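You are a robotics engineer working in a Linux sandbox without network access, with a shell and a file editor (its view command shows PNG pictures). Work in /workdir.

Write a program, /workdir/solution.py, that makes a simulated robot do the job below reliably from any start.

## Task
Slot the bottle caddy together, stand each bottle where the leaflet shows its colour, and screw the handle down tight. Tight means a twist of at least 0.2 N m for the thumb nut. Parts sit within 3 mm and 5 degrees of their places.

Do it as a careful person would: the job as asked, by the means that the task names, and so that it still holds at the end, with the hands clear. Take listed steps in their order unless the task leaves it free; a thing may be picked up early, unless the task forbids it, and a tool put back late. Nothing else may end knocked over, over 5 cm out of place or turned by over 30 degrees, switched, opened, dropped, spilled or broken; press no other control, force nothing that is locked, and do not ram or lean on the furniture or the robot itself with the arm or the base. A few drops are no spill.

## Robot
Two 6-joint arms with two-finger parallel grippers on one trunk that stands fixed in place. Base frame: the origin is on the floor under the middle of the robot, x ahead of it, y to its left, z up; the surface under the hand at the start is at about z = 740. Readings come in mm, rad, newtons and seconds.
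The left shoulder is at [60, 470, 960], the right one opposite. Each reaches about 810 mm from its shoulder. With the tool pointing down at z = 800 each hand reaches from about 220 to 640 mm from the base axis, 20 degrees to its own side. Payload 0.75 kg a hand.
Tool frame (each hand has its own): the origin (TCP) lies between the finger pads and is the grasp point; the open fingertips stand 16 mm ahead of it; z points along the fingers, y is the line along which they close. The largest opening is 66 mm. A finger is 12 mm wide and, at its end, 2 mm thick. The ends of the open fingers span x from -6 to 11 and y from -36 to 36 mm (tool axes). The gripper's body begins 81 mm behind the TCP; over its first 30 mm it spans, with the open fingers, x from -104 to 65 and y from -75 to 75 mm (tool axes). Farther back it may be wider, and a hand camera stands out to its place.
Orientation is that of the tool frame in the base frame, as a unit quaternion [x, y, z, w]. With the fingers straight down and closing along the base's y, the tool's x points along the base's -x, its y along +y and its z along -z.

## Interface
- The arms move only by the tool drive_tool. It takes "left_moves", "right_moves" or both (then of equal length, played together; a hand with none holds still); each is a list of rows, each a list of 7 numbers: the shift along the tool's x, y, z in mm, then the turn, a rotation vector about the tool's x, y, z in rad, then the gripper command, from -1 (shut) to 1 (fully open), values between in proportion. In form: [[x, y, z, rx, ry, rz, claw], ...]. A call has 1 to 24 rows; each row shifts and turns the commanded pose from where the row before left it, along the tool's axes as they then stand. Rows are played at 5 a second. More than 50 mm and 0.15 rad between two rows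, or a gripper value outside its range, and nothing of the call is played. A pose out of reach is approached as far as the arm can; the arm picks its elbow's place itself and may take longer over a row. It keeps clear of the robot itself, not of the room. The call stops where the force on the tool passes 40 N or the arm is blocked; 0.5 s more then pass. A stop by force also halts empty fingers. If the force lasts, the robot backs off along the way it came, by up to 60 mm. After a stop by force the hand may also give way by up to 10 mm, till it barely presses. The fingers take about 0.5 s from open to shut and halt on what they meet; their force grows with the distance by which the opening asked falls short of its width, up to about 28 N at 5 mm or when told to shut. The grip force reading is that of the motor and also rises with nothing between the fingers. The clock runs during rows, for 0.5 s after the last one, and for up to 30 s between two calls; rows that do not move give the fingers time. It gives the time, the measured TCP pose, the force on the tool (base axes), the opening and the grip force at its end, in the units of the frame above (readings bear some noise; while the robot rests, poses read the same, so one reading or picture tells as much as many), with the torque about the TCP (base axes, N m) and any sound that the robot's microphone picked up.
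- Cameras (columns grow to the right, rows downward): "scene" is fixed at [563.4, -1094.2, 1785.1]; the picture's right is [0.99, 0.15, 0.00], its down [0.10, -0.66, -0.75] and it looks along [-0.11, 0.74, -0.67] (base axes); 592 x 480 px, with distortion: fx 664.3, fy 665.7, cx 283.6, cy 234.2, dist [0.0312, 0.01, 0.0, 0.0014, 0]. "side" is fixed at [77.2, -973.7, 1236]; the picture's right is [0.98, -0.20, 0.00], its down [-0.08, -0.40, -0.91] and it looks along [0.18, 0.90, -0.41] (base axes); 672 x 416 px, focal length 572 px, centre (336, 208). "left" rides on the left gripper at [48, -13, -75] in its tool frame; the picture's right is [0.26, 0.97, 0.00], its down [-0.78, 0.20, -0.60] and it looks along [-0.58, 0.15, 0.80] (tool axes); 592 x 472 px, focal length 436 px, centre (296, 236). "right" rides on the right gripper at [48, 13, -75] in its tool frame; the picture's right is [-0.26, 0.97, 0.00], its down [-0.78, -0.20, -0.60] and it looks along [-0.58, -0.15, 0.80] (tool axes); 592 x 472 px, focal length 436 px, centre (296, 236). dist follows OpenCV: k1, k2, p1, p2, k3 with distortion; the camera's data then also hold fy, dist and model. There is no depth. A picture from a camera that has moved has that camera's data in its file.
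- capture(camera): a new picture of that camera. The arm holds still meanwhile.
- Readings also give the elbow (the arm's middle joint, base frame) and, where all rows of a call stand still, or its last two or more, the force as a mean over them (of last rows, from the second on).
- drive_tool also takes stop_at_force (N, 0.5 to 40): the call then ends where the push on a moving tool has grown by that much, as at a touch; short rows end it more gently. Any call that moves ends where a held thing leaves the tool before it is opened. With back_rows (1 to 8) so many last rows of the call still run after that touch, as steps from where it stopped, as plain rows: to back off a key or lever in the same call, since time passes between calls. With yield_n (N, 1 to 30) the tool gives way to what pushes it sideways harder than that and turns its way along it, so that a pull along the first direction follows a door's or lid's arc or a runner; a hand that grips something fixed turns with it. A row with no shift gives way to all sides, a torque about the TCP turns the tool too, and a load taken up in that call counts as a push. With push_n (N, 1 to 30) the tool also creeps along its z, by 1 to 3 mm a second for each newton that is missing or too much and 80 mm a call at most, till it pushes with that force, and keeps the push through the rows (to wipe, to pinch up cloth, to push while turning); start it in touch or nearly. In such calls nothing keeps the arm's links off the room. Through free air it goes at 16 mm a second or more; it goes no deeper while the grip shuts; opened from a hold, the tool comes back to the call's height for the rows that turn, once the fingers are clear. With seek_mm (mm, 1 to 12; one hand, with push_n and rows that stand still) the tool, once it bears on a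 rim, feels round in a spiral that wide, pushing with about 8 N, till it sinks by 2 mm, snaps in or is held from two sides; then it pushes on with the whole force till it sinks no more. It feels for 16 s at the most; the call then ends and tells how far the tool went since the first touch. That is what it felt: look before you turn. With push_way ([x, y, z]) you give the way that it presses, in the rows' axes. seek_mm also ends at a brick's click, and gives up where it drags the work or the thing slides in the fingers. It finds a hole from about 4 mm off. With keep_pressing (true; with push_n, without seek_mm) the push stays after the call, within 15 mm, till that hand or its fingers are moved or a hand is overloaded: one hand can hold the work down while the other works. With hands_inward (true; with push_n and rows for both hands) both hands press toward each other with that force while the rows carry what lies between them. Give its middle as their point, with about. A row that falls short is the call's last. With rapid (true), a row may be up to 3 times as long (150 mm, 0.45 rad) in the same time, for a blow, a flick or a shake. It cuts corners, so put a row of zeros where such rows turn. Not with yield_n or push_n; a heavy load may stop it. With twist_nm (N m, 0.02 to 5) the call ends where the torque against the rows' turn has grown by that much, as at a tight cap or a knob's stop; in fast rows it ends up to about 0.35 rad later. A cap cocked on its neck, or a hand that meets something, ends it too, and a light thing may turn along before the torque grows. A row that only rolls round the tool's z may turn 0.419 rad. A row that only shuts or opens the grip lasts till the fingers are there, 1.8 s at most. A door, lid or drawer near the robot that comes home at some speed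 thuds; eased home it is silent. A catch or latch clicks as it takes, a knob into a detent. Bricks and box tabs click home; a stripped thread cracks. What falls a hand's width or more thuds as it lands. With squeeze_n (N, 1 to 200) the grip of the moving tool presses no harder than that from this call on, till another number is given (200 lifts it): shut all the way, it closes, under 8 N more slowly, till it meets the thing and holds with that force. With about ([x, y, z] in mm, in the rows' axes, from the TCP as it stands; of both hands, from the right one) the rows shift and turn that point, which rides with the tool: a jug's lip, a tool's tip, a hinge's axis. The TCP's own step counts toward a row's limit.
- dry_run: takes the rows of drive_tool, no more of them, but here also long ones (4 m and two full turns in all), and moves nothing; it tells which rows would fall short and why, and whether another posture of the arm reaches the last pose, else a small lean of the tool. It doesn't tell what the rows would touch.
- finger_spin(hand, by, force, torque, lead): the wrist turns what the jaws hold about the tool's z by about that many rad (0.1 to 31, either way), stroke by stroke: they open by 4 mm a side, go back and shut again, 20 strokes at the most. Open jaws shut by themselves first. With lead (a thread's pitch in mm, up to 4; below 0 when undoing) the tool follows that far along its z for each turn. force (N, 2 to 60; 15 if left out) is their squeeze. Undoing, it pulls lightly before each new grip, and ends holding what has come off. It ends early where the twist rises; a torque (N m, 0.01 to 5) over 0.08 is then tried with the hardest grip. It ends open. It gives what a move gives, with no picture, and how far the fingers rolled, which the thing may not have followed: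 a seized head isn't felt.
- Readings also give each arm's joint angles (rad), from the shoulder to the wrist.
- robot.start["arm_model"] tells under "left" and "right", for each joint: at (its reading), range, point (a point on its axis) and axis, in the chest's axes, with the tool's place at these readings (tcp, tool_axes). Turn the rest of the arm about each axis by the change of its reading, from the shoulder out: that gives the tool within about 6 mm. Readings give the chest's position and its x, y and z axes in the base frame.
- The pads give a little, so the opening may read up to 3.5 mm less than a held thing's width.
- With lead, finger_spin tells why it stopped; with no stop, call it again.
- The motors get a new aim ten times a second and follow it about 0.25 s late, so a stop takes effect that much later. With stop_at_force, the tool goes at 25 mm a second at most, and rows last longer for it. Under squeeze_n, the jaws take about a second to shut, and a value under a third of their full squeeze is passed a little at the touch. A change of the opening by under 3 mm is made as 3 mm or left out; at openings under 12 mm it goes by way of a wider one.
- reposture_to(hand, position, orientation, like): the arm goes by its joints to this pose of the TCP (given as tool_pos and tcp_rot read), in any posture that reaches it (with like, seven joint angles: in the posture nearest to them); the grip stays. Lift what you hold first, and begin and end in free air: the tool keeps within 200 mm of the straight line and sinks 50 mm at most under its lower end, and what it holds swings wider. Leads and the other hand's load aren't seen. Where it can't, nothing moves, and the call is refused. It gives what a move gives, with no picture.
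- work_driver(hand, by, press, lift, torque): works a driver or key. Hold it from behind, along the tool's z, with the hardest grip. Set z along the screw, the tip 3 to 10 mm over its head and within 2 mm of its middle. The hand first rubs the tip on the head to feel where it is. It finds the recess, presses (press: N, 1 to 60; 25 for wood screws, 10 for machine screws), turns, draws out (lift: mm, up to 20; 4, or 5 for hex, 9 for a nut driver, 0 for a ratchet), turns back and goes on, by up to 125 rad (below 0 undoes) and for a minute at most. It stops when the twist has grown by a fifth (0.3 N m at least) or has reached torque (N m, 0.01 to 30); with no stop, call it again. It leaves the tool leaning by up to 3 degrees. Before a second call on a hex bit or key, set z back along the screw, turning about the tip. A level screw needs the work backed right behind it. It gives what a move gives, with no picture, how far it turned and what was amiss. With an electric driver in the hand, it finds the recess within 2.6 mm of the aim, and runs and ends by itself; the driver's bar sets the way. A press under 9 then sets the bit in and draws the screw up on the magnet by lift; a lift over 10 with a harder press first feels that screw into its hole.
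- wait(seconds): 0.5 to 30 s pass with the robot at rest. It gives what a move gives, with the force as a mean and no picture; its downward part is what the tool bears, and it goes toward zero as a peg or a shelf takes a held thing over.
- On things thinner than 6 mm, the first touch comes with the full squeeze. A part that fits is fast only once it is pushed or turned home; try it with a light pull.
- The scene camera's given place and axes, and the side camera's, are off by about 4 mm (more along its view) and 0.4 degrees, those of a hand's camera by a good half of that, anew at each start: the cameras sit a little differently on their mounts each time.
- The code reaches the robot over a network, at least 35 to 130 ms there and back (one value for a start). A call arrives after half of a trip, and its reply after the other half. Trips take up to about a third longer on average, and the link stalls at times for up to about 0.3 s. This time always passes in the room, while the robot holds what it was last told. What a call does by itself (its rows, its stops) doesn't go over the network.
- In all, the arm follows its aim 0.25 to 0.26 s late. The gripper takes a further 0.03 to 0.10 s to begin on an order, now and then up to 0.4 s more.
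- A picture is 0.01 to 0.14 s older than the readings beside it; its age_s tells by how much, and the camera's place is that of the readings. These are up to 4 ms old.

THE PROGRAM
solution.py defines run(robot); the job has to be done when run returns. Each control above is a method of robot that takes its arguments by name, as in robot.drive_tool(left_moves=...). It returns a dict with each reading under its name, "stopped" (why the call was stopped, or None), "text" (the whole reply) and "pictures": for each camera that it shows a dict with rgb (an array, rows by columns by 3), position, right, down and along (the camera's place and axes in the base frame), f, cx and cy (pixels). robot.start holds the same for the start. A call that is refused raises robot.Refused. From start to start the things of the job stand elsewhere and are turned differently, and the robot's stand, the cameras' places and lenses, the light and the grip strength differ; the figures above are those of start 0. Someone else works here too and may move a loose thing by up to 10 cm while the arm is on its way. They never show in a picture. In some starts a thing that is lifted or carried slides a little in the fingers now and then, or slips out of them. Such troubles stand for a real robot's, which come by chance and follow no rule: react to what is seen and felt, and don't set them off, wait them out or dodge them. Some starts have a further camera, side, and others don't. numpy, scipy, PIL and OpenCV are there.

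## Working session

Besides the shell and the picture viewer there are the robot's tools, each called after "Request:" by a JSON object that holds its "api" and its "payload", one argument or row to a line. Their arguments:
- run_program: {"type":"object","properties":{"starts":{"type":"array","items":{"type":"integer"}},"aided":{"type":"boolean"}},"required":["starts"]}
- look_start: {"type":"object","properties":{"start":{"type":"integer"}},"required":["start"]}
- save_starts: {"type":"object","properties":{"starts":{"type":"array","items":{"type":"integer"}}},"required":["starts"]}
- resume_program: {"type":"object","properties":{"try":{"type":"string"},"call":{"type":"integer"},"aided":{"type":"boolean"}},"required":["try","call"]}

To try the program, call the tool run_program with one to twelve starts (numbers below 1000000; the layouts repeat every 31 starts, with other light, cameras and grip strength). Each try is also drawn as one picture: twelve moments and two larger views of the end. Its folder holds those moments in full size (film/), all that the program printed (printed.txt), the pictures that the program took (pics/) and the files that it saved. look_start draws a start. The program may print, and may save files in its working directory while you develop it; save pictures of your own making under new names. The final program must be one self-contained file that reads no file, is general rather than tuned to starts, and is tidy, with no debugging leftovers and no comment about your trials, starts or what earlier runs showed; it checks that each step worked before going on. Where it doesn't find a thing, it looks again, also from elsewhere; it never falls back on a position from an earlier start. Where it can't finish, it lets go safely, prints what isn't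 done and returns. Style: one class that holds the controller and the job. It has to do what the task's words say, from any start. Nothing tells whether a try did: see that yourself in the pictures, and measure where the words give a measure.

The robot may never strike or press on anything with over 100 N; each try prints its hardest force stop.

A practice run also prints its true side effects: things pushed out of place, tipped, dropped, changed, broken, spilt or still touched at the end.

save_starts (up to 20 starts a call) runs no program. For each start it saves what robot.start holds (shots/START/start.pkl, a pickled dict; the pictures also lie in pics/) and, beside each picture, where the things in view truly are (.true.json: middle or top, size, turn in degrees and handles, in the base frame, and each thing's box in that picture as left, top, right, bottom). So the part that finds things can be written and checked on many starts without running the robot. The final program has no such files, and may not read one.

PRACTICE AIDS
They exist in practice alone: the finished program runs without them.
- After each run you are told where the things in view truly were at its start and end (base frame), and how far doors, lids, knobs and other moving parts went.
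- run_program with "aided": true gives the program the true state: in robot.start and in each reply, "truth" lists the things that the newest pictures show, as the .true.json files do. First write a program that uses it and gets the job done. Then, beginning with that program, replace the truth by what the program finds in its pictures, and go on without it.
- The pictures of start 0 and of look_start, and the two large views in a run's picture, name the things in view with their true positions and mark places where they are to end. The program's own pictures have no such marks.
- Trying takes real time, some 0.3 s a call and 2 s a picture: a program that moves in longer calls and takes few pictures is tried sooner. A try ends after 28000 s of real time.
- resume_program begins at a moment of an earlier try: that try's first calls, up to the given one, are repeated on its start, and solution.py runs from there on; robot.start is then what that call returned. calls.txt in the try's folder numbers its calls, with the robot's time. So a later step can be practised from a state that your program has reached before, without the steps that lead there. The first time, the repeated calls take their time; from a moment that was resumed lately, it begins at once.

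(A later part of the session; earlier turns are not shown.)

Request:
{"api": "run_program", "payload": {
  "starts": [147,128,172,180,168,170,184,166],
  "aided": true
}}

```text
start 147: the program ran to its end; ended at 2500 s after 1571 calls; force stops 0; side effects: none; picture: runs/034_start147/film.png
truly, at the start (base frame, mm): caddy frame middle [597.0, -43.0, 834.0], turned 12.0 degrees; side board middle [343.0, 158.0, 779.0], turned -75.0 degrees; side board middle [380.0, 168.0, 779.0], turned -75.0 degrees; middle board middle [417.0, 178.0, 779.0], turned -75.0 degrees; cross board middle [453.0, 188.0, 779.0], turned -75.0 degrees; cross board middle [490.0, 198.0, 779.0], turned -75.0 degrees; bitter stubby bottle middle [464.0, -306.0, 812.0], turned 142.0 degrees; bitter stubby bottle middle [694.0, -224.0, 812.0], turned -142.0 degrees; cider stubby bottle middle [564.0, -212.0, 812.0], turned 172.0 degrees; cider stubby bottle middle [663.0, -465.0, 812.0], turned -95.0 degrees; ginger stubby bottle middle [405.0, -144.0, 812.0], turned 168.0 degrees; ginger stubby bottle middle [439.0, -508.0, 812.0], turned -74.0 degrees; handle bar middle [558.0, 312.0, 747.0], turned 90.0 degrees; thumb nut middle [358.0, 11.0, 747.0], turned -129.0 degrees; thumb nut middle [559.0, 128.0, 747.0], turned 157.0 degrees; board stand middle [417.0, 178.0, 751.0], turned -75.0 degrees
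truly, at the end (base frame, mm): caddy frame middle [380.0, -70.0, 834.0], turned 92.0 degrees; side board middle [448.0, -67.0, 783.0], turned -88.0 degrees; side board middle [311.0, -73.0, 783.0], turned -88.0 degrees; middle board middle [379.0, -70.0, 783.0], turned -88.0 degrees; cross board middle [381.0, -104.0, 783.0], turned 3.0 degrees; cross board middle [378.0, -37.0, 783.0], turned 3.0 degrees; bitter stubby bottle middle [416.0, -136.0, 824.0], turned -141.0 degrees; bitter stubby bottle middle [342.0, -2.0, 824.0], turned -63.0 degrees; cider stubby bottle middle [413.0, -70.0, 824.0], turned -154.0 degrees; cider stubby bottle middle [345.0, -72.0, 824.0], turned -78.0 degrees; ginger stubby bottle middle [347.0, -138.0, 824.0], turned 45.0 degrees; ginger stubby bottle middle [410.0, 0.0, 824.0], turned -41.0 degrees; handle bar middle [380.0, -71.0, 912.0], turned 93.0 degrees; thumb nut middle [384.0, -181.0, 927.0], turned 39.0 degrees; thumb nut middle [375.0, 41.0, 927.0], turned 75.0 degrees
Trouble: the left arm finds no clear way
Trouble: the side slipped out of the left hand
Trouble: the ginger has shifted too far in the fingers
The caddy is assembled, filled and screwed tight.
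bottles -1.0,-0.7|-0.8,1.0  -1.6,1.3|-1.2,1.0  2.9,-1.9|1.3,1.6  0.5,2.1|0.8,0.3  -0.4,-1.1|1.2,1.4  1.6,1.2|0.9,1.6 twists [0.36, 0.22, 0.34]
calls 1571 looks 670 cpu 426

start 128: the program ran to its end; ended at 1344 s after 835 calls; force stops 1, the hardest at 51 N; side effects: none; picture: runs/034_start128/film.png
truly, at the start (base frame, mm): caddy frame middle [441.0, 127.0, 834.0], turned -101.0 degrees; side board middle [227.0, 393.0, 779.0], turned -104.0 degrees; side board middle [264.0, 384.0, 779.0], turned -104.0 degrees; middle board middle [301.0, 374.0, 779.0], turned -104.0 degrees; cross board middle [338.0, 365.0, 779.0], turned -104.0 degrees; cross board middle [375.0, 356.0, 779.0], turned -104.0 degrees; bitter stubby bottle middle [367.0, -205.0, 812.0], turned 100.0 degrees; bitter stubby bottle middle [478.0, -244.0, 812.0], turned -34.0 degrees; cider stubby bottle middle [549.0, -341.0, 812.0], turned 87.0 degrees; cider stubby bottle middle [642.0, -108.0, 812.0], turned -162.0 degrees; ginger stubby bottle middle [495.0, -94.0, 812.0], turned 154.0 degrees; ginger stubby bottle middle [320.0, -96.0, 812.0], turned 140.0 degrees; handle bar middle [460.0, 425.0, 747.0], turned 103.0 degrees; thumb nut middle [236.0, 83.0, 747.0], turned 137.0 degrees; thumb nut middle [306.0, -211.0, 747.0], turned -15.0 degrees; board stand middle [301.0, 374.0, 751.0], turned -104.0 degrees
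truly, at the end (base frame, mm): caddy frame middle [338.0, -49.0, 834.0], turned -103.0 degrees; side board middle [272.0, -33.0, 783.0], turned -103.0 degrees; side board middle [405.0, -65.0, 783.0], turned -103.0 degrees; middle board middle [339.0, -49.0, 783.0], turned -103.0 degrees; cross board middle [331.0, -82.0, 783.0], turned -13.0 degrees; cross board middle [346.0, -17.0, 783.0], turned -13.0 degrees; bitter stubby bottle middle [320.0, 25.0, 824.0], turned 178.0 degrees; bitter stubby bottle middle [356.0, -123.0, 824.0], turned 27.0 degrees; cider stubby bottle middle [372.0, -55.0, 824.0], turned 133.0 degrees; cider stubby bottle middle [306.0, -41.0, 824.0], turned 140.0 degrees; ginger stubby bottle middle [291.0, -107.0, 824.0], turned -114.0 degrees; ginger stubby bottle middle [387.0, 12.0, 824.0], turned -173.0 degrees; handle bar middle [339.0, -50.0, 912.0], turned 77.0 degrees; thumb nut middle [364.0, 59.0, 927.0], turned -156.0 degrees; thumb nut middle [313.0, -157.0, 927.0], turned 48.0 degrees; board stand middle [301.0, 374.0, 751.0], turned -104.0 degrees
Trouble: the right arm can't lift the cider
The caddy is assembled, filled and screwed tight.
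bottles -1.4,-0.5|-1.8,0.5  1.2,1.8|-0.6,1.0  0.3,0.4|0.1,0.2  -0.9,-1.7|-0.1,-0.2  -1.7,-1.2|-2.5,0.0  0.8,1.8|-0.9,1.3 twists [0.33, 0.34]
calls 835 looks 328 cpu 191

start 172: the program ran to its end; ended at 1710 s after 1136 calls; force stops 0; side effects: none; picture: runs/034_start172/film.png
truly, at the start (base frame, mm): caddy frame middle [514.0, 61.0, 834.0], turned 108.0 degrees; side board middle [232.0, 291.0, 779.0], turned -72.0 degrees; side board middle [269.0, 303.0, 779.0], turned -72.0 degrees; middle board middle [305.0, 315.0, 779.0], turned -72.0 degrees; cross board middle [341.0, 327.0, 779.0], turned -72.0 degrees; cross board middle [377.0, 339.0, 779.0], turned -72.0 degrees; bitter stubby bottle middle [400.0, -347.0, 812.0], turned -62.0 degrees; bitter stubby bottle middle [403.0, -167.0, 812.0], turned 152.0 degrees; cider stubby bottle middle [277.0, -65.0, 812.0], turned -8.0 degrees; cider stubby bottle middle [540.0, -128.0, 812.0], turned 8.0 degrees; ginger stubby bottle middle [310.0, 36.0, 812.0], turned -180.0 degrees; ginger stubby bottle middle [356.0, -497.0, 812.0], turned -149.0 degrees; handle bar middle [498.0, 417.0, 747.0], turned -85.0 degrees; thumb nut middle [310.0, 131.0, 747.0], turned 52.0 degrees; thumb nut middle [368.0, -39.0, 747.0], turned 49.0 degrees; board stand middle [305.0, 315.0, 751.0], turned -72.0 degrees
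truly, at the end (base frame, mm): caddy frame middle [317.0, -45.0, 834.0], turned 103.0 degrees; side board middle [250.0, -60.0, 783.0], turned 103.0 degrees; side board middle [383.0, -28.0, 783.0], turned -77.0 degrees; middle board middle [317.0, -44.0, 783.0], turned -77.0 degrees; cross board middle [324.0, -77.0, 783.0], turned 13.0 degrees; cross board middle [309.0, -11.0, 783.0], turned 13.0 degrees; bitter stubby bottle middle [365.0, -102.0, 824.0], turned 31.0 degrees; bitter stubby bottle middle [268.0, 15.0, 824.0], turned -119.0 degrees; cider stubby bottle middle [350.0, -38.0, 824.0], turned 37.0 degrees; cider stubby bottle middle [284.0, -52.0, 824.0], turned 5.0 degrees; ginger stubby bottle middle [334.0, 28.0, 824.0], turned 147.0 degrees; ginger stubby bottle middle [300.0, -119.0, 824.0], turned 174.0 degrees; handle bar middle [317.0, -46.0, 912.0], turned -77.0 degrees; thumb nut middle [291.0, 63.0, 927.0], turned 81.0 degrees; thumb nut middle [342.0, -153.0, 927.0], turned -88.0 degrees; board stand middle [304.0, 315.0, 751.0], turned -72.0 degrees
The caddy is assembled, filled and screwed tight.
bottles 1.7,-1.1|0.6,-0.3  1.3,0.5|-0.6,0.3  -1.3,-0.9|-1.7,-0.1  -1.9,-0.4|-1.5,-0.2  1.3,-1.4|0.7,-1.0  0.6,1.3|0.3,0.8 twists [0.32, 0.3, 0.27, 0.27, 0.23, 0.29, 0.27, 0.3, 0.26, 0.27, 0.16, 0.3, 0.31, 0.22]
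calls 1136 looks 388 cpu 215

start 180: the program ran to its end; ended at 2254 s after 1545 calls; force stops 0; side effects: none; picture: runs/034_start180/film.png
truly, at the start (base frame, mm): caddy frame middle [549.0, -40.0, 834.0], turned -5.0 degrees; side board middle [233.0, 356.0, 779.0], turned -86.0 degrees; side board middle [271.0, 359.0, 779.0], turned -86.0 degrees; middle board middle [308.0, 361.0, 779.0], turned -86.0 degrees; cross board middle [346.0, 364.0, 779.0], turned -86.0 degrees; cross board middle [384.0, 367.0, 779.0], turned -86.0 degrees; bitter stubby bottle middle [339.0, -63.0, 812.0], turned -141.0 degrees; bitter stubby bottle middle [604.0, -211.0, 812.0], turned 41.0 degrees; cider stubby bottle middle [311.0, -260.0, 812.0], turned -80.0 degrees; cider stubby bottle middle [310.0, -175.0, 812.0], turned -154.0 degrees; ginger stubby bottle middle [270.0, 134.0, 812.0], turned 163.0 degrees; ginger stubby bottle middle [464.0, -334.0, 812.0], turned -27.0 degrees; handle bar middle [542.0, 318.0, 747.0], turned -124.0 degrees; thumb nut middle [568.0, 167.0, 747.0], turned -76.0 degrees; thumb nut middle [340.0, 85.0, 747.0], turned -9.0 degrees; board stand middle [308.0, 361.0, 751.0], turned -86.0 degrees
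truly, at the end (base frame, mm): caddy frame middle [364.0, -47.0, 834.0], turned -69.0 degrees; side board middle [300.0, -71.0, 783.0], turned 111.0 degrees; side board middle [428.0, -22.0, 783.0], turned 111.0 degrees; middle board middle [364.0, -47.0, 783.0], turned -69.0 degrees; cross board middle [376.0, -78.0, 783.0], turned -159.0 degrees; cross board middle [352.0, -15.0, 783.0], turned -159.0 degrees; bitter stubby bottle middle [421.0, -97.0, 824.0], turned -60.0 degrees; bitter stubby bottle middle [307.0, 6.0, 824.0], turned 137.0 degrees; cider stubby bottle middle [399.0, -35.0, 824.0], turned -26.0 degrees; cider stubby bottle middle [332.0, -60.0, 824.0], turned -117.0 degrees; ginger stubby bottle middle [371.0, 27.0, 824.0], turned -50.0 degrees; ginger stubby bottle middle [355.0, -122.0, 824.0], turned -112.0 degrees; handle bar middle [364.0, -48.0, 912.0], turned 111.0 degrees; thumb nut middle [404.0, -151.0, 927.0], turned -167.0 degrees; thumb nut middle [324.0, 57.0, 927.0], turned -88.0 degrees; board stand middle [308.0, 361.0, 751.0], turned -86.0 degrees
Trouble: the ginger does not go into its place
Trouble: the ginger does not go into its place
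The caddy is assembled, filled and screwed tight.
bottles -0.0,-2.9|-0.7,0.5  -1.0,-2.5|-1.3,-3.0  2.3,0.7|1.9,0.2  1.5,1.2|0.9,-1.3  2.5,1.8|1.2,1.3  -0.4,-0.1|-1.4,0.9 twists [0.36, 0.36]
calls 1545 looks 717 cpu 434

start 168: the program ran to its end; ended at 1742 s after 1074 calls; force stops 0; side effects: none; picture: runs/034_start168/film.png
truly, at the start (base frame, mm): caddy frame middle [471.0, -13.0, 834.0], turned 80.0 degrees; side board middle [402.0, 340.0, 779.0], turned -110.0 degrees; side board middle [438.0, 327.0, 779.0], turned -110.0 degrees; middle board middle [474.0, 314.0, 779.0], turned -110.0 degrees; cross board middle [509.0, 301.0, 779.0], turned -110.0 degrees; cross board middle [545.0, 287.0, 779.0], turned -110.0 degrees; bitter stubby bottle middle [212.0, -254.0, 812.0], turned -11.0 degrees; bitter stubby bottle middle [376.0, -376.0, 812.0], turned 152.0 degrees; cider stubby bottle middle [284.0, -446.0, 812.0], turned 71.0 degrees; cider stubby bottle middle [414.0, -226.0, 812.0], turned -72.0 degrees; ginger stubby bottle middle [290.0, -52.0, 812.0], turned -175.0 degrees; ginger stubby bottle middle [303.0, -310.0, 812.0], turned 171.0 degrees; handle bar middle [663.0, 255.0, 747.0], turned -103.0 degrees; thumb nut middle [617.0, 57.0, 747.0], turned 109.0 degrees; thumb nut middle [332.0, 102.0, 747.0], turned -110.0 degrees; board stand middle [474.0, 314.0, 751.0], turned -110.0 degrees
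truly, at the end (base frame, mm): caddy frame middle [341.0, -62.0, 834.0], turned 93.0 degrees; side board middle [409.0, -58.0, 783.0], turned -87.0 degrees; side board middle [272.0, -66.0, 783.0], turned -87.0 degrees; middle board middle [340.0, -62.0, 783.0], turned -86.0 degrees; cross board middle [339.0, -28.0, 783.0], turned -177.0 degrees; cross board middle [343.0, -95.0, 783.0], turned 3.0 degrees; bitter stubby bottle middle [378.0, -126.0, 824.0], turned -6.0 degrees; bitter stubby bottle middle [302.0, 5.0, 824.0], turned -129.0 degrees; cider stubby bottle middle [307.0, -65.0, 824.0], turned 90.0 degrees; cider stubby bottle middle [376.0, -60.0, 824.0], turned -25.0 degrees; ginger stubby bottle middle [371.0, 9.0, 824.0], turned -157.0 degrees; ginger stubby bottle middle [311.0, -131.0, 824.0], turned 70.0 degrees; handle bar middle [341.0, -62.0, 912.0], turned -87.0 degrees; thumb nut middle [347.0, -173.0, 927.0], turned 36.0 degrees; thumb nut middle [334.0, 49.0, 927.0], turned 156.0 degrees; board stand middle [472.0, 314.0, 751.0], turned -110.0 degrees
Trouble: the left arm finds no clear way
Trouble: the ginger does not go into its place
The caddy is assembled, filled and screwed tight.
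bottles -0.2,2.5|-0.2,1.1  -0.1,-0.2|1.2,-0.1  -2.0,0.1|-2.2,-0.4  -2.7,-0.8|-0.9,-1.4  -1.8,-0.4|-1.3,-0.3  -1.5,1.5|-0.7,0.4 twists [0.37, 0.48]
calls 1074 looks 469 cpu 295

start 170: the program ran to its end; ended at 3368 s after 2312 calls; force stops 0; side effects: none; picture: runs/034_start170/film.png
truly, at the start (base frame, mm): caddy frame middle [601.0, 55.0, 834.0], turned -74.0 degrees; side board middle [427.0, 384.0, 779.0], turned -93.0 degrees; side board middle [465.0, 382.0, 779.0], turned -93.0 degrees; middle board middle [503.0, 380.0, 779.0], turned -93.0 degrees; cross board middle [541.0, 378.0, 779.0], turned -93.0 degrees; cross board middle [579.0, 376.0, 779.0], turned -93.0 degrees; bitter stubby bottle middle [370.0, -207.0, 812.0], turned 23.0 degrees; bitter stubby bottle middle [571.0, -439.0, 812.0], turned 86.0 degrees; cider stubby bottle middle [472.0, -326.0, 812.0], turned 44.0 degrees; cider stubby bottle middle [678.0, -153.0, 812.0], turned 150.0 degrees; ginger stubby bottle middle [526.0, -133.0, 812.0], turned 49.0 degrees; ginger stubby bottle middle [574.0, -310.0, 812.0], turned 11.0 degrees; handle bar middle [671.0, 330.0, 747.0], turned -88.0 degrees; thumb nut middle [448.0, -5.0, 747.0], turned -115.0 degrees; thumb nut middle [573.0, 239.0, 747.0], turned -15.0 degrees; board stand middle [503.0, 380.0, 751.0], turned -93.0 degrees
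truly, at the end (base frame, mm): caddy frame middle [382.0, -61.0, 834.0], turned -88.0 degrees; side board middle [450.0, -58.0, 783.0], turned -88.0 degrees; side board middle [315.0, -63.0, 783.0], turned -88.0 degrees; middle board middle [383.0, -60.0, 783.0], turned -88.0 degrees; cross board middle [381.0, -27.0, 783.0], turned 2.0 degrees; cross board middle [384.0, -94.0, 783.0], turned 2.0 degrees; bitter stubby bottle middle [346.0, 6.0, 824.0], turned 101.0 degrees; bitter stubby bottle middle [419.0, -127.0, 824.0], turned 178.0 degrees; cider stubby bottle middle [415.0, -60.0, 824.0], turned 77.0 degrees; cider stubby bottle middle [350.0, -62.0, 824.0], turned 122.0 degrees; ginger stubby bottle middle [349.0, -130.0, 824.0], turned -37.0 degrees; ginger stubby bottle middle [413.0, 11.0, 824.0], turned 73.0 degrees; handle bar middle [382.0, -61.0, 912.0], turned -87.0 degrees; thumb nut middle [387.0, -172.0, 927.0], turned -102.0 degrees; thumb nut middle [378.0, 50.0, 927.0], turned -8.0 degrees; board stand middle [503.0, 381.0, 751.0], turned -93.0 degrees
Trouble: the ginger has shifted too far in the fingers
Trouble: the ginger slipped out of the right hand
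Trouble: the ginger does not go into its place
Trouble: the nut slipped out of the left hand
The caddy is assembled, filled and screwed tight.
bottles 1.3,-3.1|0.1,-2.0  -0.2,2.0|-0.2,1.0  -0.9,2.1|0.2,-0.4  0.0,1.2|0.7,-0.7  0.4,0.5|0.2,1.4  2.7,1.4|2.9,0.5 twists [0.35, 0.06, 0.25, 0.28, 0.35]
calls 2312 looks 1118 cpu 675

start 184: the program ran to its end; ended at 1901 s after 1294 calls; force stops 0; side effects: none; picture: runs/034_start184/film.png
truly, at the start (base frame, mm): caddy frame middle [435.0, 27.0, 834.0], turned -84.0 degrees; side board middle [289.0, 304.0, 779.0], turned -80.0 degrees; side board middle [326.0, 310.0, 779.0], turned -80.0 degrees; middle board middle [364.0, 317.0, 779.0], turned -80.0 degrees; cross board middle [401.0, 324.0, 779.0], turned -80.0 degrees; cross board middle [438.0, 330.0, 779.0], turned -80.0 degrees; bitter stubby bottle middle [637.0, -95.0, 812.0], turned 137.0 degrees; bitter stubby bottle middle [556.0, -423.0, 812.0], turned 104.0 degrees; cider stubby bottle middle [425.0, -437.0, 812.0], turned 94.0 degrees; cider stubby bottle middle [320.0, -243.0, 812.0], turned 122.0 degrees; ginger stubby bottle middle [570.0, -198.0, 812.0], turned 168.0 degrees; ginger stubby bottle middle [275.0, -129.0, 812.0], turned -129.0 degrees; handle bar middle [544.0, 213.0, 747.0], turned -86.0 degrees; thumb nut middle [612.0, 35.0, 747.0], turned -173.0 degrees; thumb nut middle [457.0, -284.0, 747.0], turned 45.0 degrees; board stand middle [364.0, 317.0, 751.0], turned -80.0 degrees
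truly, at the end (base frame, mm): caddy frame middle [345.0, -34.0, 834.0], turned -95.0 degrees; side board middle [277.0, -28.0, 783.0], turned -95.0 degrees; side board middle [414.0, -40.0, 783.0], turned -95.0 degrees; middle board middle [346.0, -34.0, 783.0], turned -95.0 degrees; cross board middle [348.0, 0.0, 783.0], turned 175.0 degrees; cross board middle [343.0, -67.0, 783.0], turned -5.0 degrees; bitter stubby bottle middle [317.0, 38.0, 824.0], turned -146.0 degrees; bitter stubby bottle middle [375.0, -104.0, 824.0], turned 174.0 degrees; cider stubby bottle middle [379.0, -36.0, 824.0], turned 113.0 degrees; cider stubby bottle middle [313.0, -31.0, 824.0], turned 148.0 degrees; ginger stubby bottle middle [386.0, 32.0, 824.0], turned -133.0 degrees; ginger stubby bottle middle [303.0, -95.0, 824.0], turned -172.0 degrees; handle bar middle [345.0, -34.0, 912.0], turned -95.0 degrees; thumb nut middle [355.0, 77.0, 927.0], turned 118.0 degrees; thumb nut middle [336.0, -144.0, 927.0], turned 122.0 degrees; board stand middle [361.0, 317.0, 751.0], turned -79.0 degrees
Trouble: the ginger slipped out of the right hand
Trouble: the bitter slipped out of the right hand
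Trouble: the nut slipped out of the left hand
The caddy is assembled, filled and screwed tight.
bottles -1.6,-1.8|0.2,-1.9  -0.2,1.1|1.0,-0.0  1.6,-2.8|1.3,0.2  1.0,0.0|0.9,-2.0  2.7,1.6|3.6,2.5  0.8,0.2|1.3,-1.1 twists [0.38, 0.06, 0.37]
calls 1294 looks 572 cpu 348

start 166: the program ran to its end; ended at 1866 s after 1220 calls; force stops 0; side effects: none; picture: runs/034_start166/film.png
truly, at the start (base frame, mm): caddy frame middle [549.0, -20.0, 834.0], turned 11.0 degrees; side board middle [301.0, 323.0, 779.0], turned -72.0 degrees; side board middle [337.0, 335.0, 779.0], turned -72.0 degrees; middle board middle [373.0, 347.0, 779.0], turned -72.0 degrees; cross board middle [409.0, 358.0, 779.0], turned -72.0 degrees; cross board middle [445.0, 370.0, 779.0], turned -72.0 degrees; bitter stubby bottle middle [460.0, -360.0, 812.0], turned 67.0 degrees; bitter stubby bottle middle [375.0, -274.0, 812.0], turned 80.0 degrees; cider stubby bottle middle [683.0, -274.0, 812.0], turned -169.0 degrees; cider stubby bottle middle [312.0, 25.0, 812.0], turned 37.0 degrees; ginger stubby bottle middle [398.0, 133.0, 812.0], turned -49.0 degrees; ginger stubby bottle middle [352.0, -105.0, 812.0], turned -3.0 degrees; handle bar middle [507.0, 387.0, 747.0], turned -86.0 degrees; thumb nut middle [314.0, 144.0, 747.0], turned 83.0 degrees; thumb nut middle [690.0, -147.0, 747.0], turned -177.0 degrees; board stand middle [373.0, 347.0, 751.0], turned -72.0 degrees
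truly, at the end (base frame, mm): caddy frame middle [367.0, -42.0, 834.0], turned -84.0 degrees; side board middle [299.0, -48.0, 783.0], turned 96.0 degrees; side board middle [435.0, -35.0, 783.0], turned -84.0 degrees; middle board middle [366.0, -42.0, 783.0], turned -84.0 degrees; cross board middle [364.0, -8.0, 783.0], turned -174.0 degrees; cross board middle [370.0, -75.0, 783.0], turned -174.0 degrees; bitter stubby bottle middle [408.0, -105.0, 824.0], turned 150.0 degrees; bitter stubby bottle middle [327.0, 24.0, 824.0], turned 159.0 degrees; cider stubby bottle middle [334.0, -45.0, 824.0], turned -160.0 degrees; cider stubby bottle middle [400.0, -39.0, 824.0], turned 43.0 degrees; ginger stubby bottle middle [392.0, 29.0, 824.0], turned -90.0 degrees; ginger stubby bottle middle [339.0, -111.0, 824.0], turned -41.0 degrees; handle bar middle [367.0, -43.0, 912.0], turned -84.0 degrees; thumb nut middle [356.0, 68.0, 927.0], turned 83.0 degrees; thumb nut middle [378.0, -153.0, 927.0], turned -77.0 degrees; board stand middle [372.0, 346.0, 751.0], turned -72.0 degrees
Trouble: the right arm can't lift the cider
The caddy is assembled, filled and screwed tight.
bottles 1.6,-0.2|0.5,-0.9  -1.0,2.6|-0.5,0.9  -1.2,-0.6|-1.1,0.2  -2.3,0.2|-1.8,1.1  -0.7,-2.4|0.0,-1.7  -2.4,0.5|-2.3,-1.1 twists [0.31, 0.29, 0.37, 0.28, 0.36]
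calls 1220 looks 506 cpu 262
```

```bash
cd /workdir; ls; ls src dev; wc -l src/*; ls runs | tail -12
```

```text
dev
pics
runs
shots
solution.py
src
start0
view
dev:
all.sh
an1.py
an2.py
an3.py
an4.py
an5.py
an6.py
an7.py
base0.py
bo.py
body.pkl
brief.sh
col.pkl
col.py
cover.py
crop.py
dbg.py
dims.py
e_motion.old
ed.py
f2.py
f3.py
fake.py
fit1.pkl
fit1.py
fit2.pkl
fit2.py
fitb.py
fitn.py
front.pkl
geo0.py
keep
lay.py
leaf.pkl
lg.sh
lk.py
m0.pkl
m1.pkl
m2.pkl
m4.pkl
m5.pkl
m6.pkl
m_b.py
m_n.py
m_p.py
m_q.py
m_res.py
m_survey.py
mk.py
off.py
p1.py
p2.py
p3.py
p4.py
p5.py
p6.py
p7.py
p8.py
p_body.py
p_lift.py
py
rect.py
res.py
s1.py
s2.py
sheet.py
src_bak1
src_bak2
src_bak3
t1.py
t10.py
t11.py
t12.py
t13.py
t14.py
t15.py
t16.py
t17.py
t18.py
t19.py
t2.py
t20.py
t3.pkl
t3.py
t4.pkl
t4.py
t5.py
t6.py
t7.py
t8.py
t9.py
tab.py
top.py
tr.py
truth.pkl

src:
a_geometry.py
b_shapes.py
c_vision.py
d_filter.py
e_looking.py
f_motion.py
g_choosing.py
h_job.py
   171 src/a_geometry.py
   247 src/b_shapes.py
   281 src/c_vision.py
   379 src/d_filter.py
   236 src/e_looking.py
   219 src/f_motion.py
   232 src/g_choosing.py
   421 src/h_job.py
  2186 total
033_start136
033_start142
033_start147
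033_start150
034_start128
034_start147
034_start166
034_start168
034_start170
034_start172
034_start180
034_start184
```

```bash
cd /workdir; cat src/h_job*
```

```text
    # ------------------------------------------------------------ handling things

    def reparent(self, thing, parent, spread):
        self.anchor(thing, parent, inv(self.where(parent)) @ self.where(thing), spread)

    def confirm(self, hand, thing):
        """Looks whether a thing is where it was thought to be, and searches for it if it is not."""
        views = [self.look(hand)]
        if thing in views[0].seen:
            return True
        thing = self.stand if thing.parent is self.stand else thing
        if self.face(hand, [(thing, self.where(thing))], distances=(400, 480), leans=(-20, -5, 10)):
            views.append(self.snap(hand))
        if not self.find(thing, views):
            self.survey()
        return False

    def take_hold(self, hand, thing, grip):
        """Shuts the fingers on a thing, with a look at it first. False if it has moved or escaped them."""
        how = HANDLING[thing.kind]
        expected = self.where(thing) @ grip
        self.venture = (hand, expected)
        self.rest(OTHER[hand])
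        self.set_claw(hand, how.opening)
        self.travel(hand, expected @ pose(z=-how.back))
        self.arms[hand].way_out = (self.tool(hand), how.opening)
        self.loosen(thing, 0.2 * self.play(thing))
        if not self.confirm(hand, thing):
            return False
        if norm(step_between(expected, self.where(thing) @ grip) * IN_MM) > 4:
            self.move(hand, self.where(thing) @ grip @ pose(z=13 - how.back))
            self.look(hand)
        if self.move(hand, grounded(self.where(thing) @ grip), 10):
            self.set_claw(hand, 0)
            if self.holds(hand, thing):
                return True
        self.snags.append(self.venture)
        self.let_go(hand, thing.kind)
        return False

    def holds(self, hand, thing):
        return HANDLING[thing.kind].width - 4.5 < self.width(hand) < HANDLING[thing.kind].opening - 4

    def let_go(self, hand, kind):
        """Opens the fingers and lifts them clear."""
        self.arms[hand].held = None
        self.set_claw(hand, HANDLING[kind].opening)
        tool = self.tool(hand)
        self.move(hand, tool @ pose(z=-HANDLING[kind].back) if kind == "frame" else raised(tool, RETREAT), 10)

    def attach(self, hand, thing, grip):
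        """Notes that a thing is now held; the pads have centred it, and have squared it unless it is a bottle."""
        free = thing.kind in BOTTLES
        off = step_between(grip, inv(self.where(thing)) @ self.tool(hand)) * [1, 0, 1, free, 1, free]
        self.anchor(thing, hand, inv(squared(thing.kind, grip) @ step_pose(off)), resting(thing.kind, 0, 0.6 * grip[0, 1]))
        self.loosen(thing, 0.3 * self.play(thing))
        self.arms[hand].held = thing

    def pick(self, plan):
        """Grips a thing and lifts it, and notes where it can be put back. False if it was not got hold of."""
        hand, arm, thing = plan.hand, self.arms[plan.hand], plan.thing
        if not self.take_hold(hand, thing, plan.grip):
            return False
        tool = self.tool(hand, arm.goal)
        path, local = lifting(arm, thing, tool), thing.local @ plan.grip @ inv(squared(thing.kind, plan.grip))
        if thing.parent is not self.frame or thing.kind == "nut":
            thing.home = spot_for(thing.kind, thing.parent, pose(*(path[-1] - tool)[:2, 3]) @ local)
        self.attach(hand, thing, plan.grip)
        arm.way_out = (path[-1], HANDLING[thing.kind].opening)
        if not self.move(hand, path, 10):
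            raise RuntimeError(f"the {hand} arm can't lift the {thing.kind}")
        self.watch(hand, [hand])
        return True

    def check_load(self, hand):
        arm = self.arms[hand]
        if arm.held and not self.holds(hand, arm.held):
            thing, arm.held = arm.held, None
            self.reparent(thing, None, 0)
            thing.lost, self.venture = True, None
            arm.way_out = (raised(self.tool(hand), RETREAT), HANDLING[thing.kind].opening)
            raise RuntimeError(f"the {thing.kind} slipped out of the {hand} hand")

    def misfit(self, thing, at):
        """How far a thing's lower ends lie beside and above those of a pose, at the most."""
        ends = np.outer((-1, 1), (0 if thing.shape.round else thing.shape.high[0], 0, 0))
        misses = [carry(inv(at @ turn) @ self.where(thing), ends) - ends for turn in (np.eye(4), pose(yaw=np.pi))]
        miss = min(misses, key=norm)
        return norm(miss[:, :2], axis=1).max(), miss[:, 2].max()

    def jostle_frame(self, shift):
        self.loosen(self.frame, np.diag(np.square([shift, shift, 0, 0, 0, shift / 100])))

    def watch(self, hand, hands, slip=0.1):
        """Looks at a held thing, which may have shifted in the fingers, with some hands."""
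        self.check_load(hand)
        self.loosen(self.arms[hand].held, slip * self.play(self.arms[hand].held))
        self.jostle_frame(0.3)
        for each in hands:
            self.look(each)

    def approach(self, hand, seat):
        """Carries a held thing to above a seat, and gives the turn in which it is to go in."""
        thing = self.arms[hand].held
        for _, turn in self.ways(hand, thing, inv(thing.local), seat, 60, self.tool(hand), 8)[:5]:
            self.venture = (hand, self.where(seat) @ turn @ inv(thing.local))
            if self.try_travel(hand, raised(self.venture[1], seat.entry)):
                self.arms[hand].way_out = (self.tool(hand), HANDLING[thing.kind].opening)
                return turn
        raise RuntimeError(f"the {hand} arm can't bring the {thing.kind} to its place")

    def lower(self, hand, seat, turn, stops, hands):
        """Takes a held thing down from stop to stop, and back up by one where it catches.

        Each stop is come to from above, also to aim anew, as the joints' friction is then always the same.
        """
        thing, index, aims, at = self.arms[hand].held, 0, 0, turn
        for _ in range(30):
            if seat.parent and seat.parent.misses > 1:
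                raise RuntimeError(f"the {seat.parent.kind} is not where it was")
            height, allowed = stops[index]
            path = [raised(self.where(seat) @ at, height or -3) @ inv(thing.local)]
            if self.room(hand, inverse(self.arms[hand].root, path[0]), self.obstacles(), 0, self.width(hand)) < -3:
                raise RuntimeError(f"the {thing.kind} has shifted too far in the fingers")
            if height and (self.tool(hand) - path[0])[2, 3] < 5:
                path.insert(0, raised(path[0], 10))
            if not self.move(hand, path, 7, np.zeros(3)):
                raise RuntimeError(f"the {hand} arm was stopped")
            self.watch(hand, hands)
            beside, above = self.misfit(thing, raised(self.where(seat) @ at, height))
            if index and above > (5.5 if height else allowed):
                index, aims = index - 1, 0
                at = pose(*self.rng.normal(0, 0.3 * stops[index][1], 2)) @ turn
                self.loosen(thing, 4 * self.play(thing))
            elif height == 0:
                return
            else:
                self.trim(hand)
                index, aims = (index, aims + 1) if beside > allowed and aims < 4 else (index + 1, 0)
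        raise RuntimeError(f"the {thing.kind} does not go into its place")

    def leave(self, hand, seat, turn, hands):
        """Lets go of a thing that rests in a seat, and tells whether it is seen there."""
        thing, at = self.arms[hand].held, self.where(seat) @ turn
        at[:2, 3] = self.where(thing)[:2, 3]
        self.anchor(thing, None, at, 0)
        self.reparent(thing, seat.parent, 0)
        self.loosen(thing, 0.5 * self.play(thing))
        self.let_go(hand, thing.kind)
        return any([thing in self.look(each).seen for each in hands])

    def deliver(self, hand, seat):
        """Carries a held thing to a seat and leaves it there; where it has to fit, the other hand watches."""
        thing, hands = self.arms[hand].held, [hand]
        turn = self.approach(hand, seat)
        if seat.parent:
            at, root = self.where(seat) @ turn, self.arms[hand].root
            beside = arm_parts(hand, root, inverse(root, at @ inv(thing.local)), self.width(hand))
            sights = [(thing, raised(at, seat.stops[0][0])), (thing, at), (seat.parent, self.where(seat.parent))]
            if self.face(OTHER[hand], sights, beside=beside):
                hands.insert(0, OTHER[hand])
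            self.watch(hand, hands, 0.1 if thing.shape.round else 4)
        self.lower(hand, seat, turn, seat.stops, hands)
        if thing.kind == "nut" and seat.parent:
            self.arms[hand].held = None
            self.anchor(thing, self.frame, seat.local, resting("nut", 0.3, 0))
            return self.screw(hand, thing)
        grip = inv(thing.local)
        seen = self.leave(hand, seat, turn, hands)
        for allowed in (1.5, 1.5, 1.8, 2) if thing.kind in BOTTLES and seat.parent else ():
            if not seen or self.misfit(thing, self.where(seat))[0] < allowed:
                break
            seen = self.centre(hand, thing, seat, turn, grip, hands)
        return seen

    def centre(self, hand, thing, seat, turn, grip, hands):
        """Moves a bottle to the middle of its cell, lifting it only just."""
        grip = min((grips(thing.kind).turns[:, None] @ grips(thing.kind).tools).reshape(-1, 4, 4), key=lambda tool: stride(tool, grip))
        self.move(hand, self.where(thing) @ grip, 10)
        self.set_claw(hand, 0)
        self.attach(hand, thing, grip)
        self.lower(hand, seat, turn, seat.stops[-2:], hands)
        return self.leave(hand, seat, turn, hands)

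    def regrip(self, hand, nut, aside=0):
        """Opens the fingers, turns them back, and shuts them on a nut on its stud, the wrist's axis aside from its own."""
        self.set_claw(hand, HANDLING["nut"].opening)
        self.move(hand, raised(self.tool(hand), 7), 10)
        self.roll(hand, -STROKE)
        self.jostle_frame(1)
        if nut not in self.look(hand).seen and nut.misses > 1:
            raise RuntimeError("the nut is not seen on its stud")
        at, grip = self.where(nut), grips("nut").tools[0]
        self.move(hand, at @ pose(yaw=heading(inv(at) @ self.tool(hand)) - heading(grip)) @ grip @ pose(aside), 10)
        self.set_claw(hand, 0)
        if self.width(hand) < HANDLING["nut"].width / 2:
            raise RuntimeError("the fingers miss the nut on its stud")

    def twist(self, hand):
        """Turns a gripped nut on in small steps while the pads stay on it, and gives the greatest twist that was read."""
        width, most = self.width(hand), 0
        for _ in range(13):
            self.roll(hand, self.arms[hand].goal[5] + 0.05, 0.03)
            most = max(most, abs(self.reading[f"{hand}_moment"][2]))
            if most > FIRM or self.width(hand) < width - 1.5:
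                break
        return most

    def run_down(self, hand, nut):
        """Turns a nut that is gripped on its stud stroke by stroke till it is down, and gives the twist on it."""
        for _ in range(14):
            start = self.joints(hand)[5]
            free = self.roll(hand, STROKE, twist_nm=0.1)
            sunk = (self.joints(hand)[5] - start) * PITCH / (2 * np.pi)
            nut.local = raised(nut.local, max(-sunk, HANDLE_TOP - nut.local[2, 3]))
            self.loosen(nut, np.diag([0, 0, 0.5, 0, 0, 0]))
            self.regrip(hand, nut)
            twist = 0 if free else self.twist(hand)
            if twist > SNUG:
                return twist
        raise RuntimeError("the nut does not run down")

    def screw(self, hand, nut):
        """Screws a gripped nut down, lets go of it, and tells whether it is down and tight.

        Where the pads slip too soon, they grip off its middle, so that their edges catch in the knurl.
        """
        self.rest(OTHER[hand])
        twist = self.run_down(hand, nut)
        for aside in (0, 0, 1.5, 2.5, 2, 3):
            if twist <= FIRM:
                self.regrip(hand, nut, aside)
                twist = max(twist, self.twist(hand))
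        self.let_go(hand, "nut")
        return nut in self.look(hand).seen and nut.local[2, 3] < HANDLE_TOP + 2 and twist > TIGHT

    def park(self, thing, seats, keep_out=()):
        """Moves a thing to a free place on the table, if it can; a bottle that bars the way to it goes first."""
        for _ in range(4):
            plan, spot = self.choose_spot(thing, seats, keep_out)
            if plan is None:
                at, root = self.where(thing), self.arms[self.nearer(thing)].root
                before = pose(*60 * unit((root - at)[:2, 3])) @ at
                bars = [other for other in self.loose(*BOTTLES) if outreach(before, self.where(other)) < 150
                        and (thing.kind not in BOTTLES or outreach(root, self.where(other)) < outreach(root, at))]
                if not any(self.park(other, self.open_seats(other.kind), [*keep_out, (thing.shape, before, 130)])
                           for other in sorted(bars, key=lambda other: outreach(before, self.where(other)))):
                    break
            elif self.pick(plan):
                self.deliver(plan.hand, spot)
                return True
        return False

    def stand_up(self, thing):
        """Tips a fallen bottle up by its cap, which pivots between the pads."""
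        plan = self.choose_rearing(thing)
        if plan is None:
            raise RuntimeError(f"no hand can stand the {thing.kind} up")
        hand, tools, end = plan
        if self.take_hold(hand, thing, tools[0]):
            at = self.where(thing)
            self.move(hand, at @ tools[1:], 10, np.zeros(3))
            self.anchor(thing, None, pose(*(at @ end)[:2, 3], TABLE), resting(thing.kind, 10, 0))
            self.let_go(hand, thing.kind)
            self.confirm(hand, thing)

    def open_seats(self, *kinds):
        return [seat for seat in self.seats if seat.kind in kinds and seat.thing is None]

    def in_the_way(self, frames, sites):
        """The zone that the frame needs on its way through some poses and at some sites, and the things in it."""
        zone = [(shape_of("berth"), at, gap) for poses, gap in ((frames, 25), (sites, ELBOW_ROOM + 10)) for at in poses]
        things = []
        for thing in self.loose(*BOTTLES) + self.loose("handle", "nut"):
            gaps, need = self.berth_gaps(thing, frames), ELBOW_ROOM * (thing.kind in BOTTLES)
            if gaps.min() < min(gaps[0] - 3, 20) or self.berth_gaps(thing, sites).min() < need:
                things.append(thing)
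        return zone, things

    def drag(self, hand, grip, path):
        """Pulls the frame along by one wall, then looks where it has got to."""
        if not self.take_hold(hand, self.frame, grip):
            return
        arm, tools = self.arms[hand], self.where(self.frame) @ inv(path[0]) @ path @ grip
        self.follow(hand, [inverse(arm.root, tool) for tool in tools], 4 * unit((tools[-1] - tools[0])[:3, 3]))
        arm.goal, arm.way = self.joints(hand), np.zeros(6)
        self.follow(hand, [self.true_joints(hand)], np.zeros(3))
        at = self.tool(hand) @ inv(grip)
        self.anchor(self.frame, None, pose(*at[:2, 3], TABLE, heading(at)), resting("frame", 8, 0.08))
        self.let_go(hand, "frame")
        self.look(hand)
        if self.face(hand, [(self.frame, self.where(self.frame))], distances=(340, 420)):
            self.confirm(hand, self.frame)

    def foresee(self, terrain, later, drags):
        """The poses through which the frame goes by some drags and in the later stages, and where it is worked on."""
        frames, sites = [self.where(self.frame)], []
        for stage in (*later, None):
            frames += [at for _, path in drags for at in path[2::2]]
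            sites.append(frames[-1])
            drags = next(iter(drag_plans(terrain, *stage, frames[-1])), []) if stage else []
        return np.array(frames), np.array(sites)

    def make_workplace(self):
        """Brings the frame to where the arms reach the seats that are next to be filled, and clears the table round it."""
        terrain = self.terrain()
        stage, *later = self.stage_charts(terrain)
        for count in range(10):
            for drags in (*drag_plans(terrain, *stage, self.where(self.frame), 2 + count / 2), []):
                hold = drags and self.choose_drag(*drags[0], self.in_the_way(*self.foresee(terrain, [], drags))[1])
                if hold:
                    break
            frames, sites = self.foresee(terrain, later, drags)
            (zone, things), self.site = self.in_the_way(frames, sites), sites[-1]
            for thing in things:
                self.park(thing, self.open_seats(thing.kind), zone)
            if not drags:
                return
            hold = self.choose_drag(*drags[0], [])
            if hold:
                self.drag(*hold, drags[0][1])

    def fill(self, seat):
        """One attempt to get a part into a seat, by way of the table where that is much easier."""
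        inside = [thing for thing in self.loose() if thing.parent is self.frame and self.at_seat(thing, seat)]
        things, around = inside or self.loose(seat.kind), [(shape_of("berth"), self.where(self.frame), 45)]
        if not things:
            raise RuntimeError(f"can't find the {seat.kind}")
        plan = self.choose(things, seat) if things[0].kind == seat.kind else None
        if plan is None or seat.kind not in BOARDS:
            thing = plan.thing if plan else min(things, key=lambda thing: outreach(self.where(thing), self.where(seat)))
            least = self.ease(seat.kind, self.where(seat), seat).min()
            if plan is None or (plan.cost > least + 11 and not thing.home):
                if self.park(thing, [seat] if thing.kind == seat.kind else self.open_seats(thing.kind), around):
                    return
        if plan is None:
            raise RuntimeError(f"no hand can take the {seat.kind} to its place")
        if inside and seat.kind == "nut":
            done = self.take_hold(plan.hand, plan.thing, plan.grip) and self.screw(plan.hand, plan.thing)
        else:
            done = self.pick(plan) and self.deliver(plan.hand, seat)
        if done and (np.array(self.misfit(plan.thing, self.where(seat))) < (2.5, 2)).all():
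            seat.thing = plan.thing

    def tidy(self):
        """Searches for bottles that are no longer seen, and stands up those that have fallen."""
        if any(thing.misses > 2 and not thing.parent for thing in self.known(*BOTTLES)):
            self.survey()
        for _ in range(6):
            fallen = [thing for thing in self.known(*BOTTLES) if lies(thing.local)]
            if not fallen:
                return
            self.stand_up(fallen[0])
        raise RuntimeError("a bottle does not stand up")

    def assemble(self):
        """Fills the seats that are still open, in the leaflet's order."""
        self.tidy()
        for kinds in STAGES:
            if self.open_seats(*kinds) and not any(thing.parent for thing in self.known(*BOTTLES)):
                self.make_workplace()
            for kind in kinds:
                for _ in range(8):
                    if self.open_seats(kind):
                        self.tidy()
                        self.fill(max(self.open_seats(kind), key=lambda seat: self.where(seat)[0, 3]))
                if self.open_seats(kind):
                    raise RuntimeError(f"the {kind} is not in its place")

    def recover(self):
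        """Notes where something has failed, takes the hands out, and puts back what one of them still holds."""
        if self.venture:
            self.snags.append(self.venture)
        for hand, arm in self.arms.items():
            if self.load(hand) > 1 and outreach(arm.root, self.tool(hand)) > arm.reach - 25:
                arm.reach -= 20
            if arm.way_out:
                outside, opening = arm.way_out
                self.set_claw(hand, 0 if arm.held else opening)
                self.move(hand, pose_of(self.tool(hand)[:3, :3], outside[:3, 3]), 10)
            if arm.held:
                self.rest(OTHER[hand])
                self.deliver(hand, arm.held.home)
        self.venture = None

    def withdraw(self, hand):
        """Lowers what a hand still holds till it bears on something, lets go, and takes the hand clear."""
        thing = self.arms[hand].held
        if thing:
            self.move(hand, raised(self.tool(hand), TABLE - self.where(thing)[2, 3]), 5, np.zeros(3), stop_at_force=15)
            self.let_go(hand, thing.kind)
        self.rest(hand)

    def attempt(self, step, *arguments):
        """Tells whether a step went through, and prints the trouble if it didn't."""
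        try:
            step(*arguments)
        except (RuntimeError, self.robot.Refused) as trouble:
            print(f"Trouble: {trouble}")
            return False
        return True

    def work(self):
        """Does the job. After a trouble it looks anew and goes on, till several troubles come with no progress."""
        setbacks, left = [], None
        while left != [] and setbacks.count(left) < 5:
            if self.attempt(self.recover) and self.attempt(self.survey, not setbacks):
                self.seats = self.seats or self.make_seats()
                self.attempt(self.assemble)
            left = [seat.kind for seat in self.open_seats(*HANDLING)] if self.seats else ["all parts"]
            setbacks.append(left)
        if left:
            self.attempt(self.recover)
        for hand in HANDS * 2:
            self.attempt(self.withdraw, hand)
        print(f"Not in place: {', '.join(left)}." if left else "The caddy is assembled, filled and screwed tight.")


def run(robot):
    Caddy(robot).work()
```

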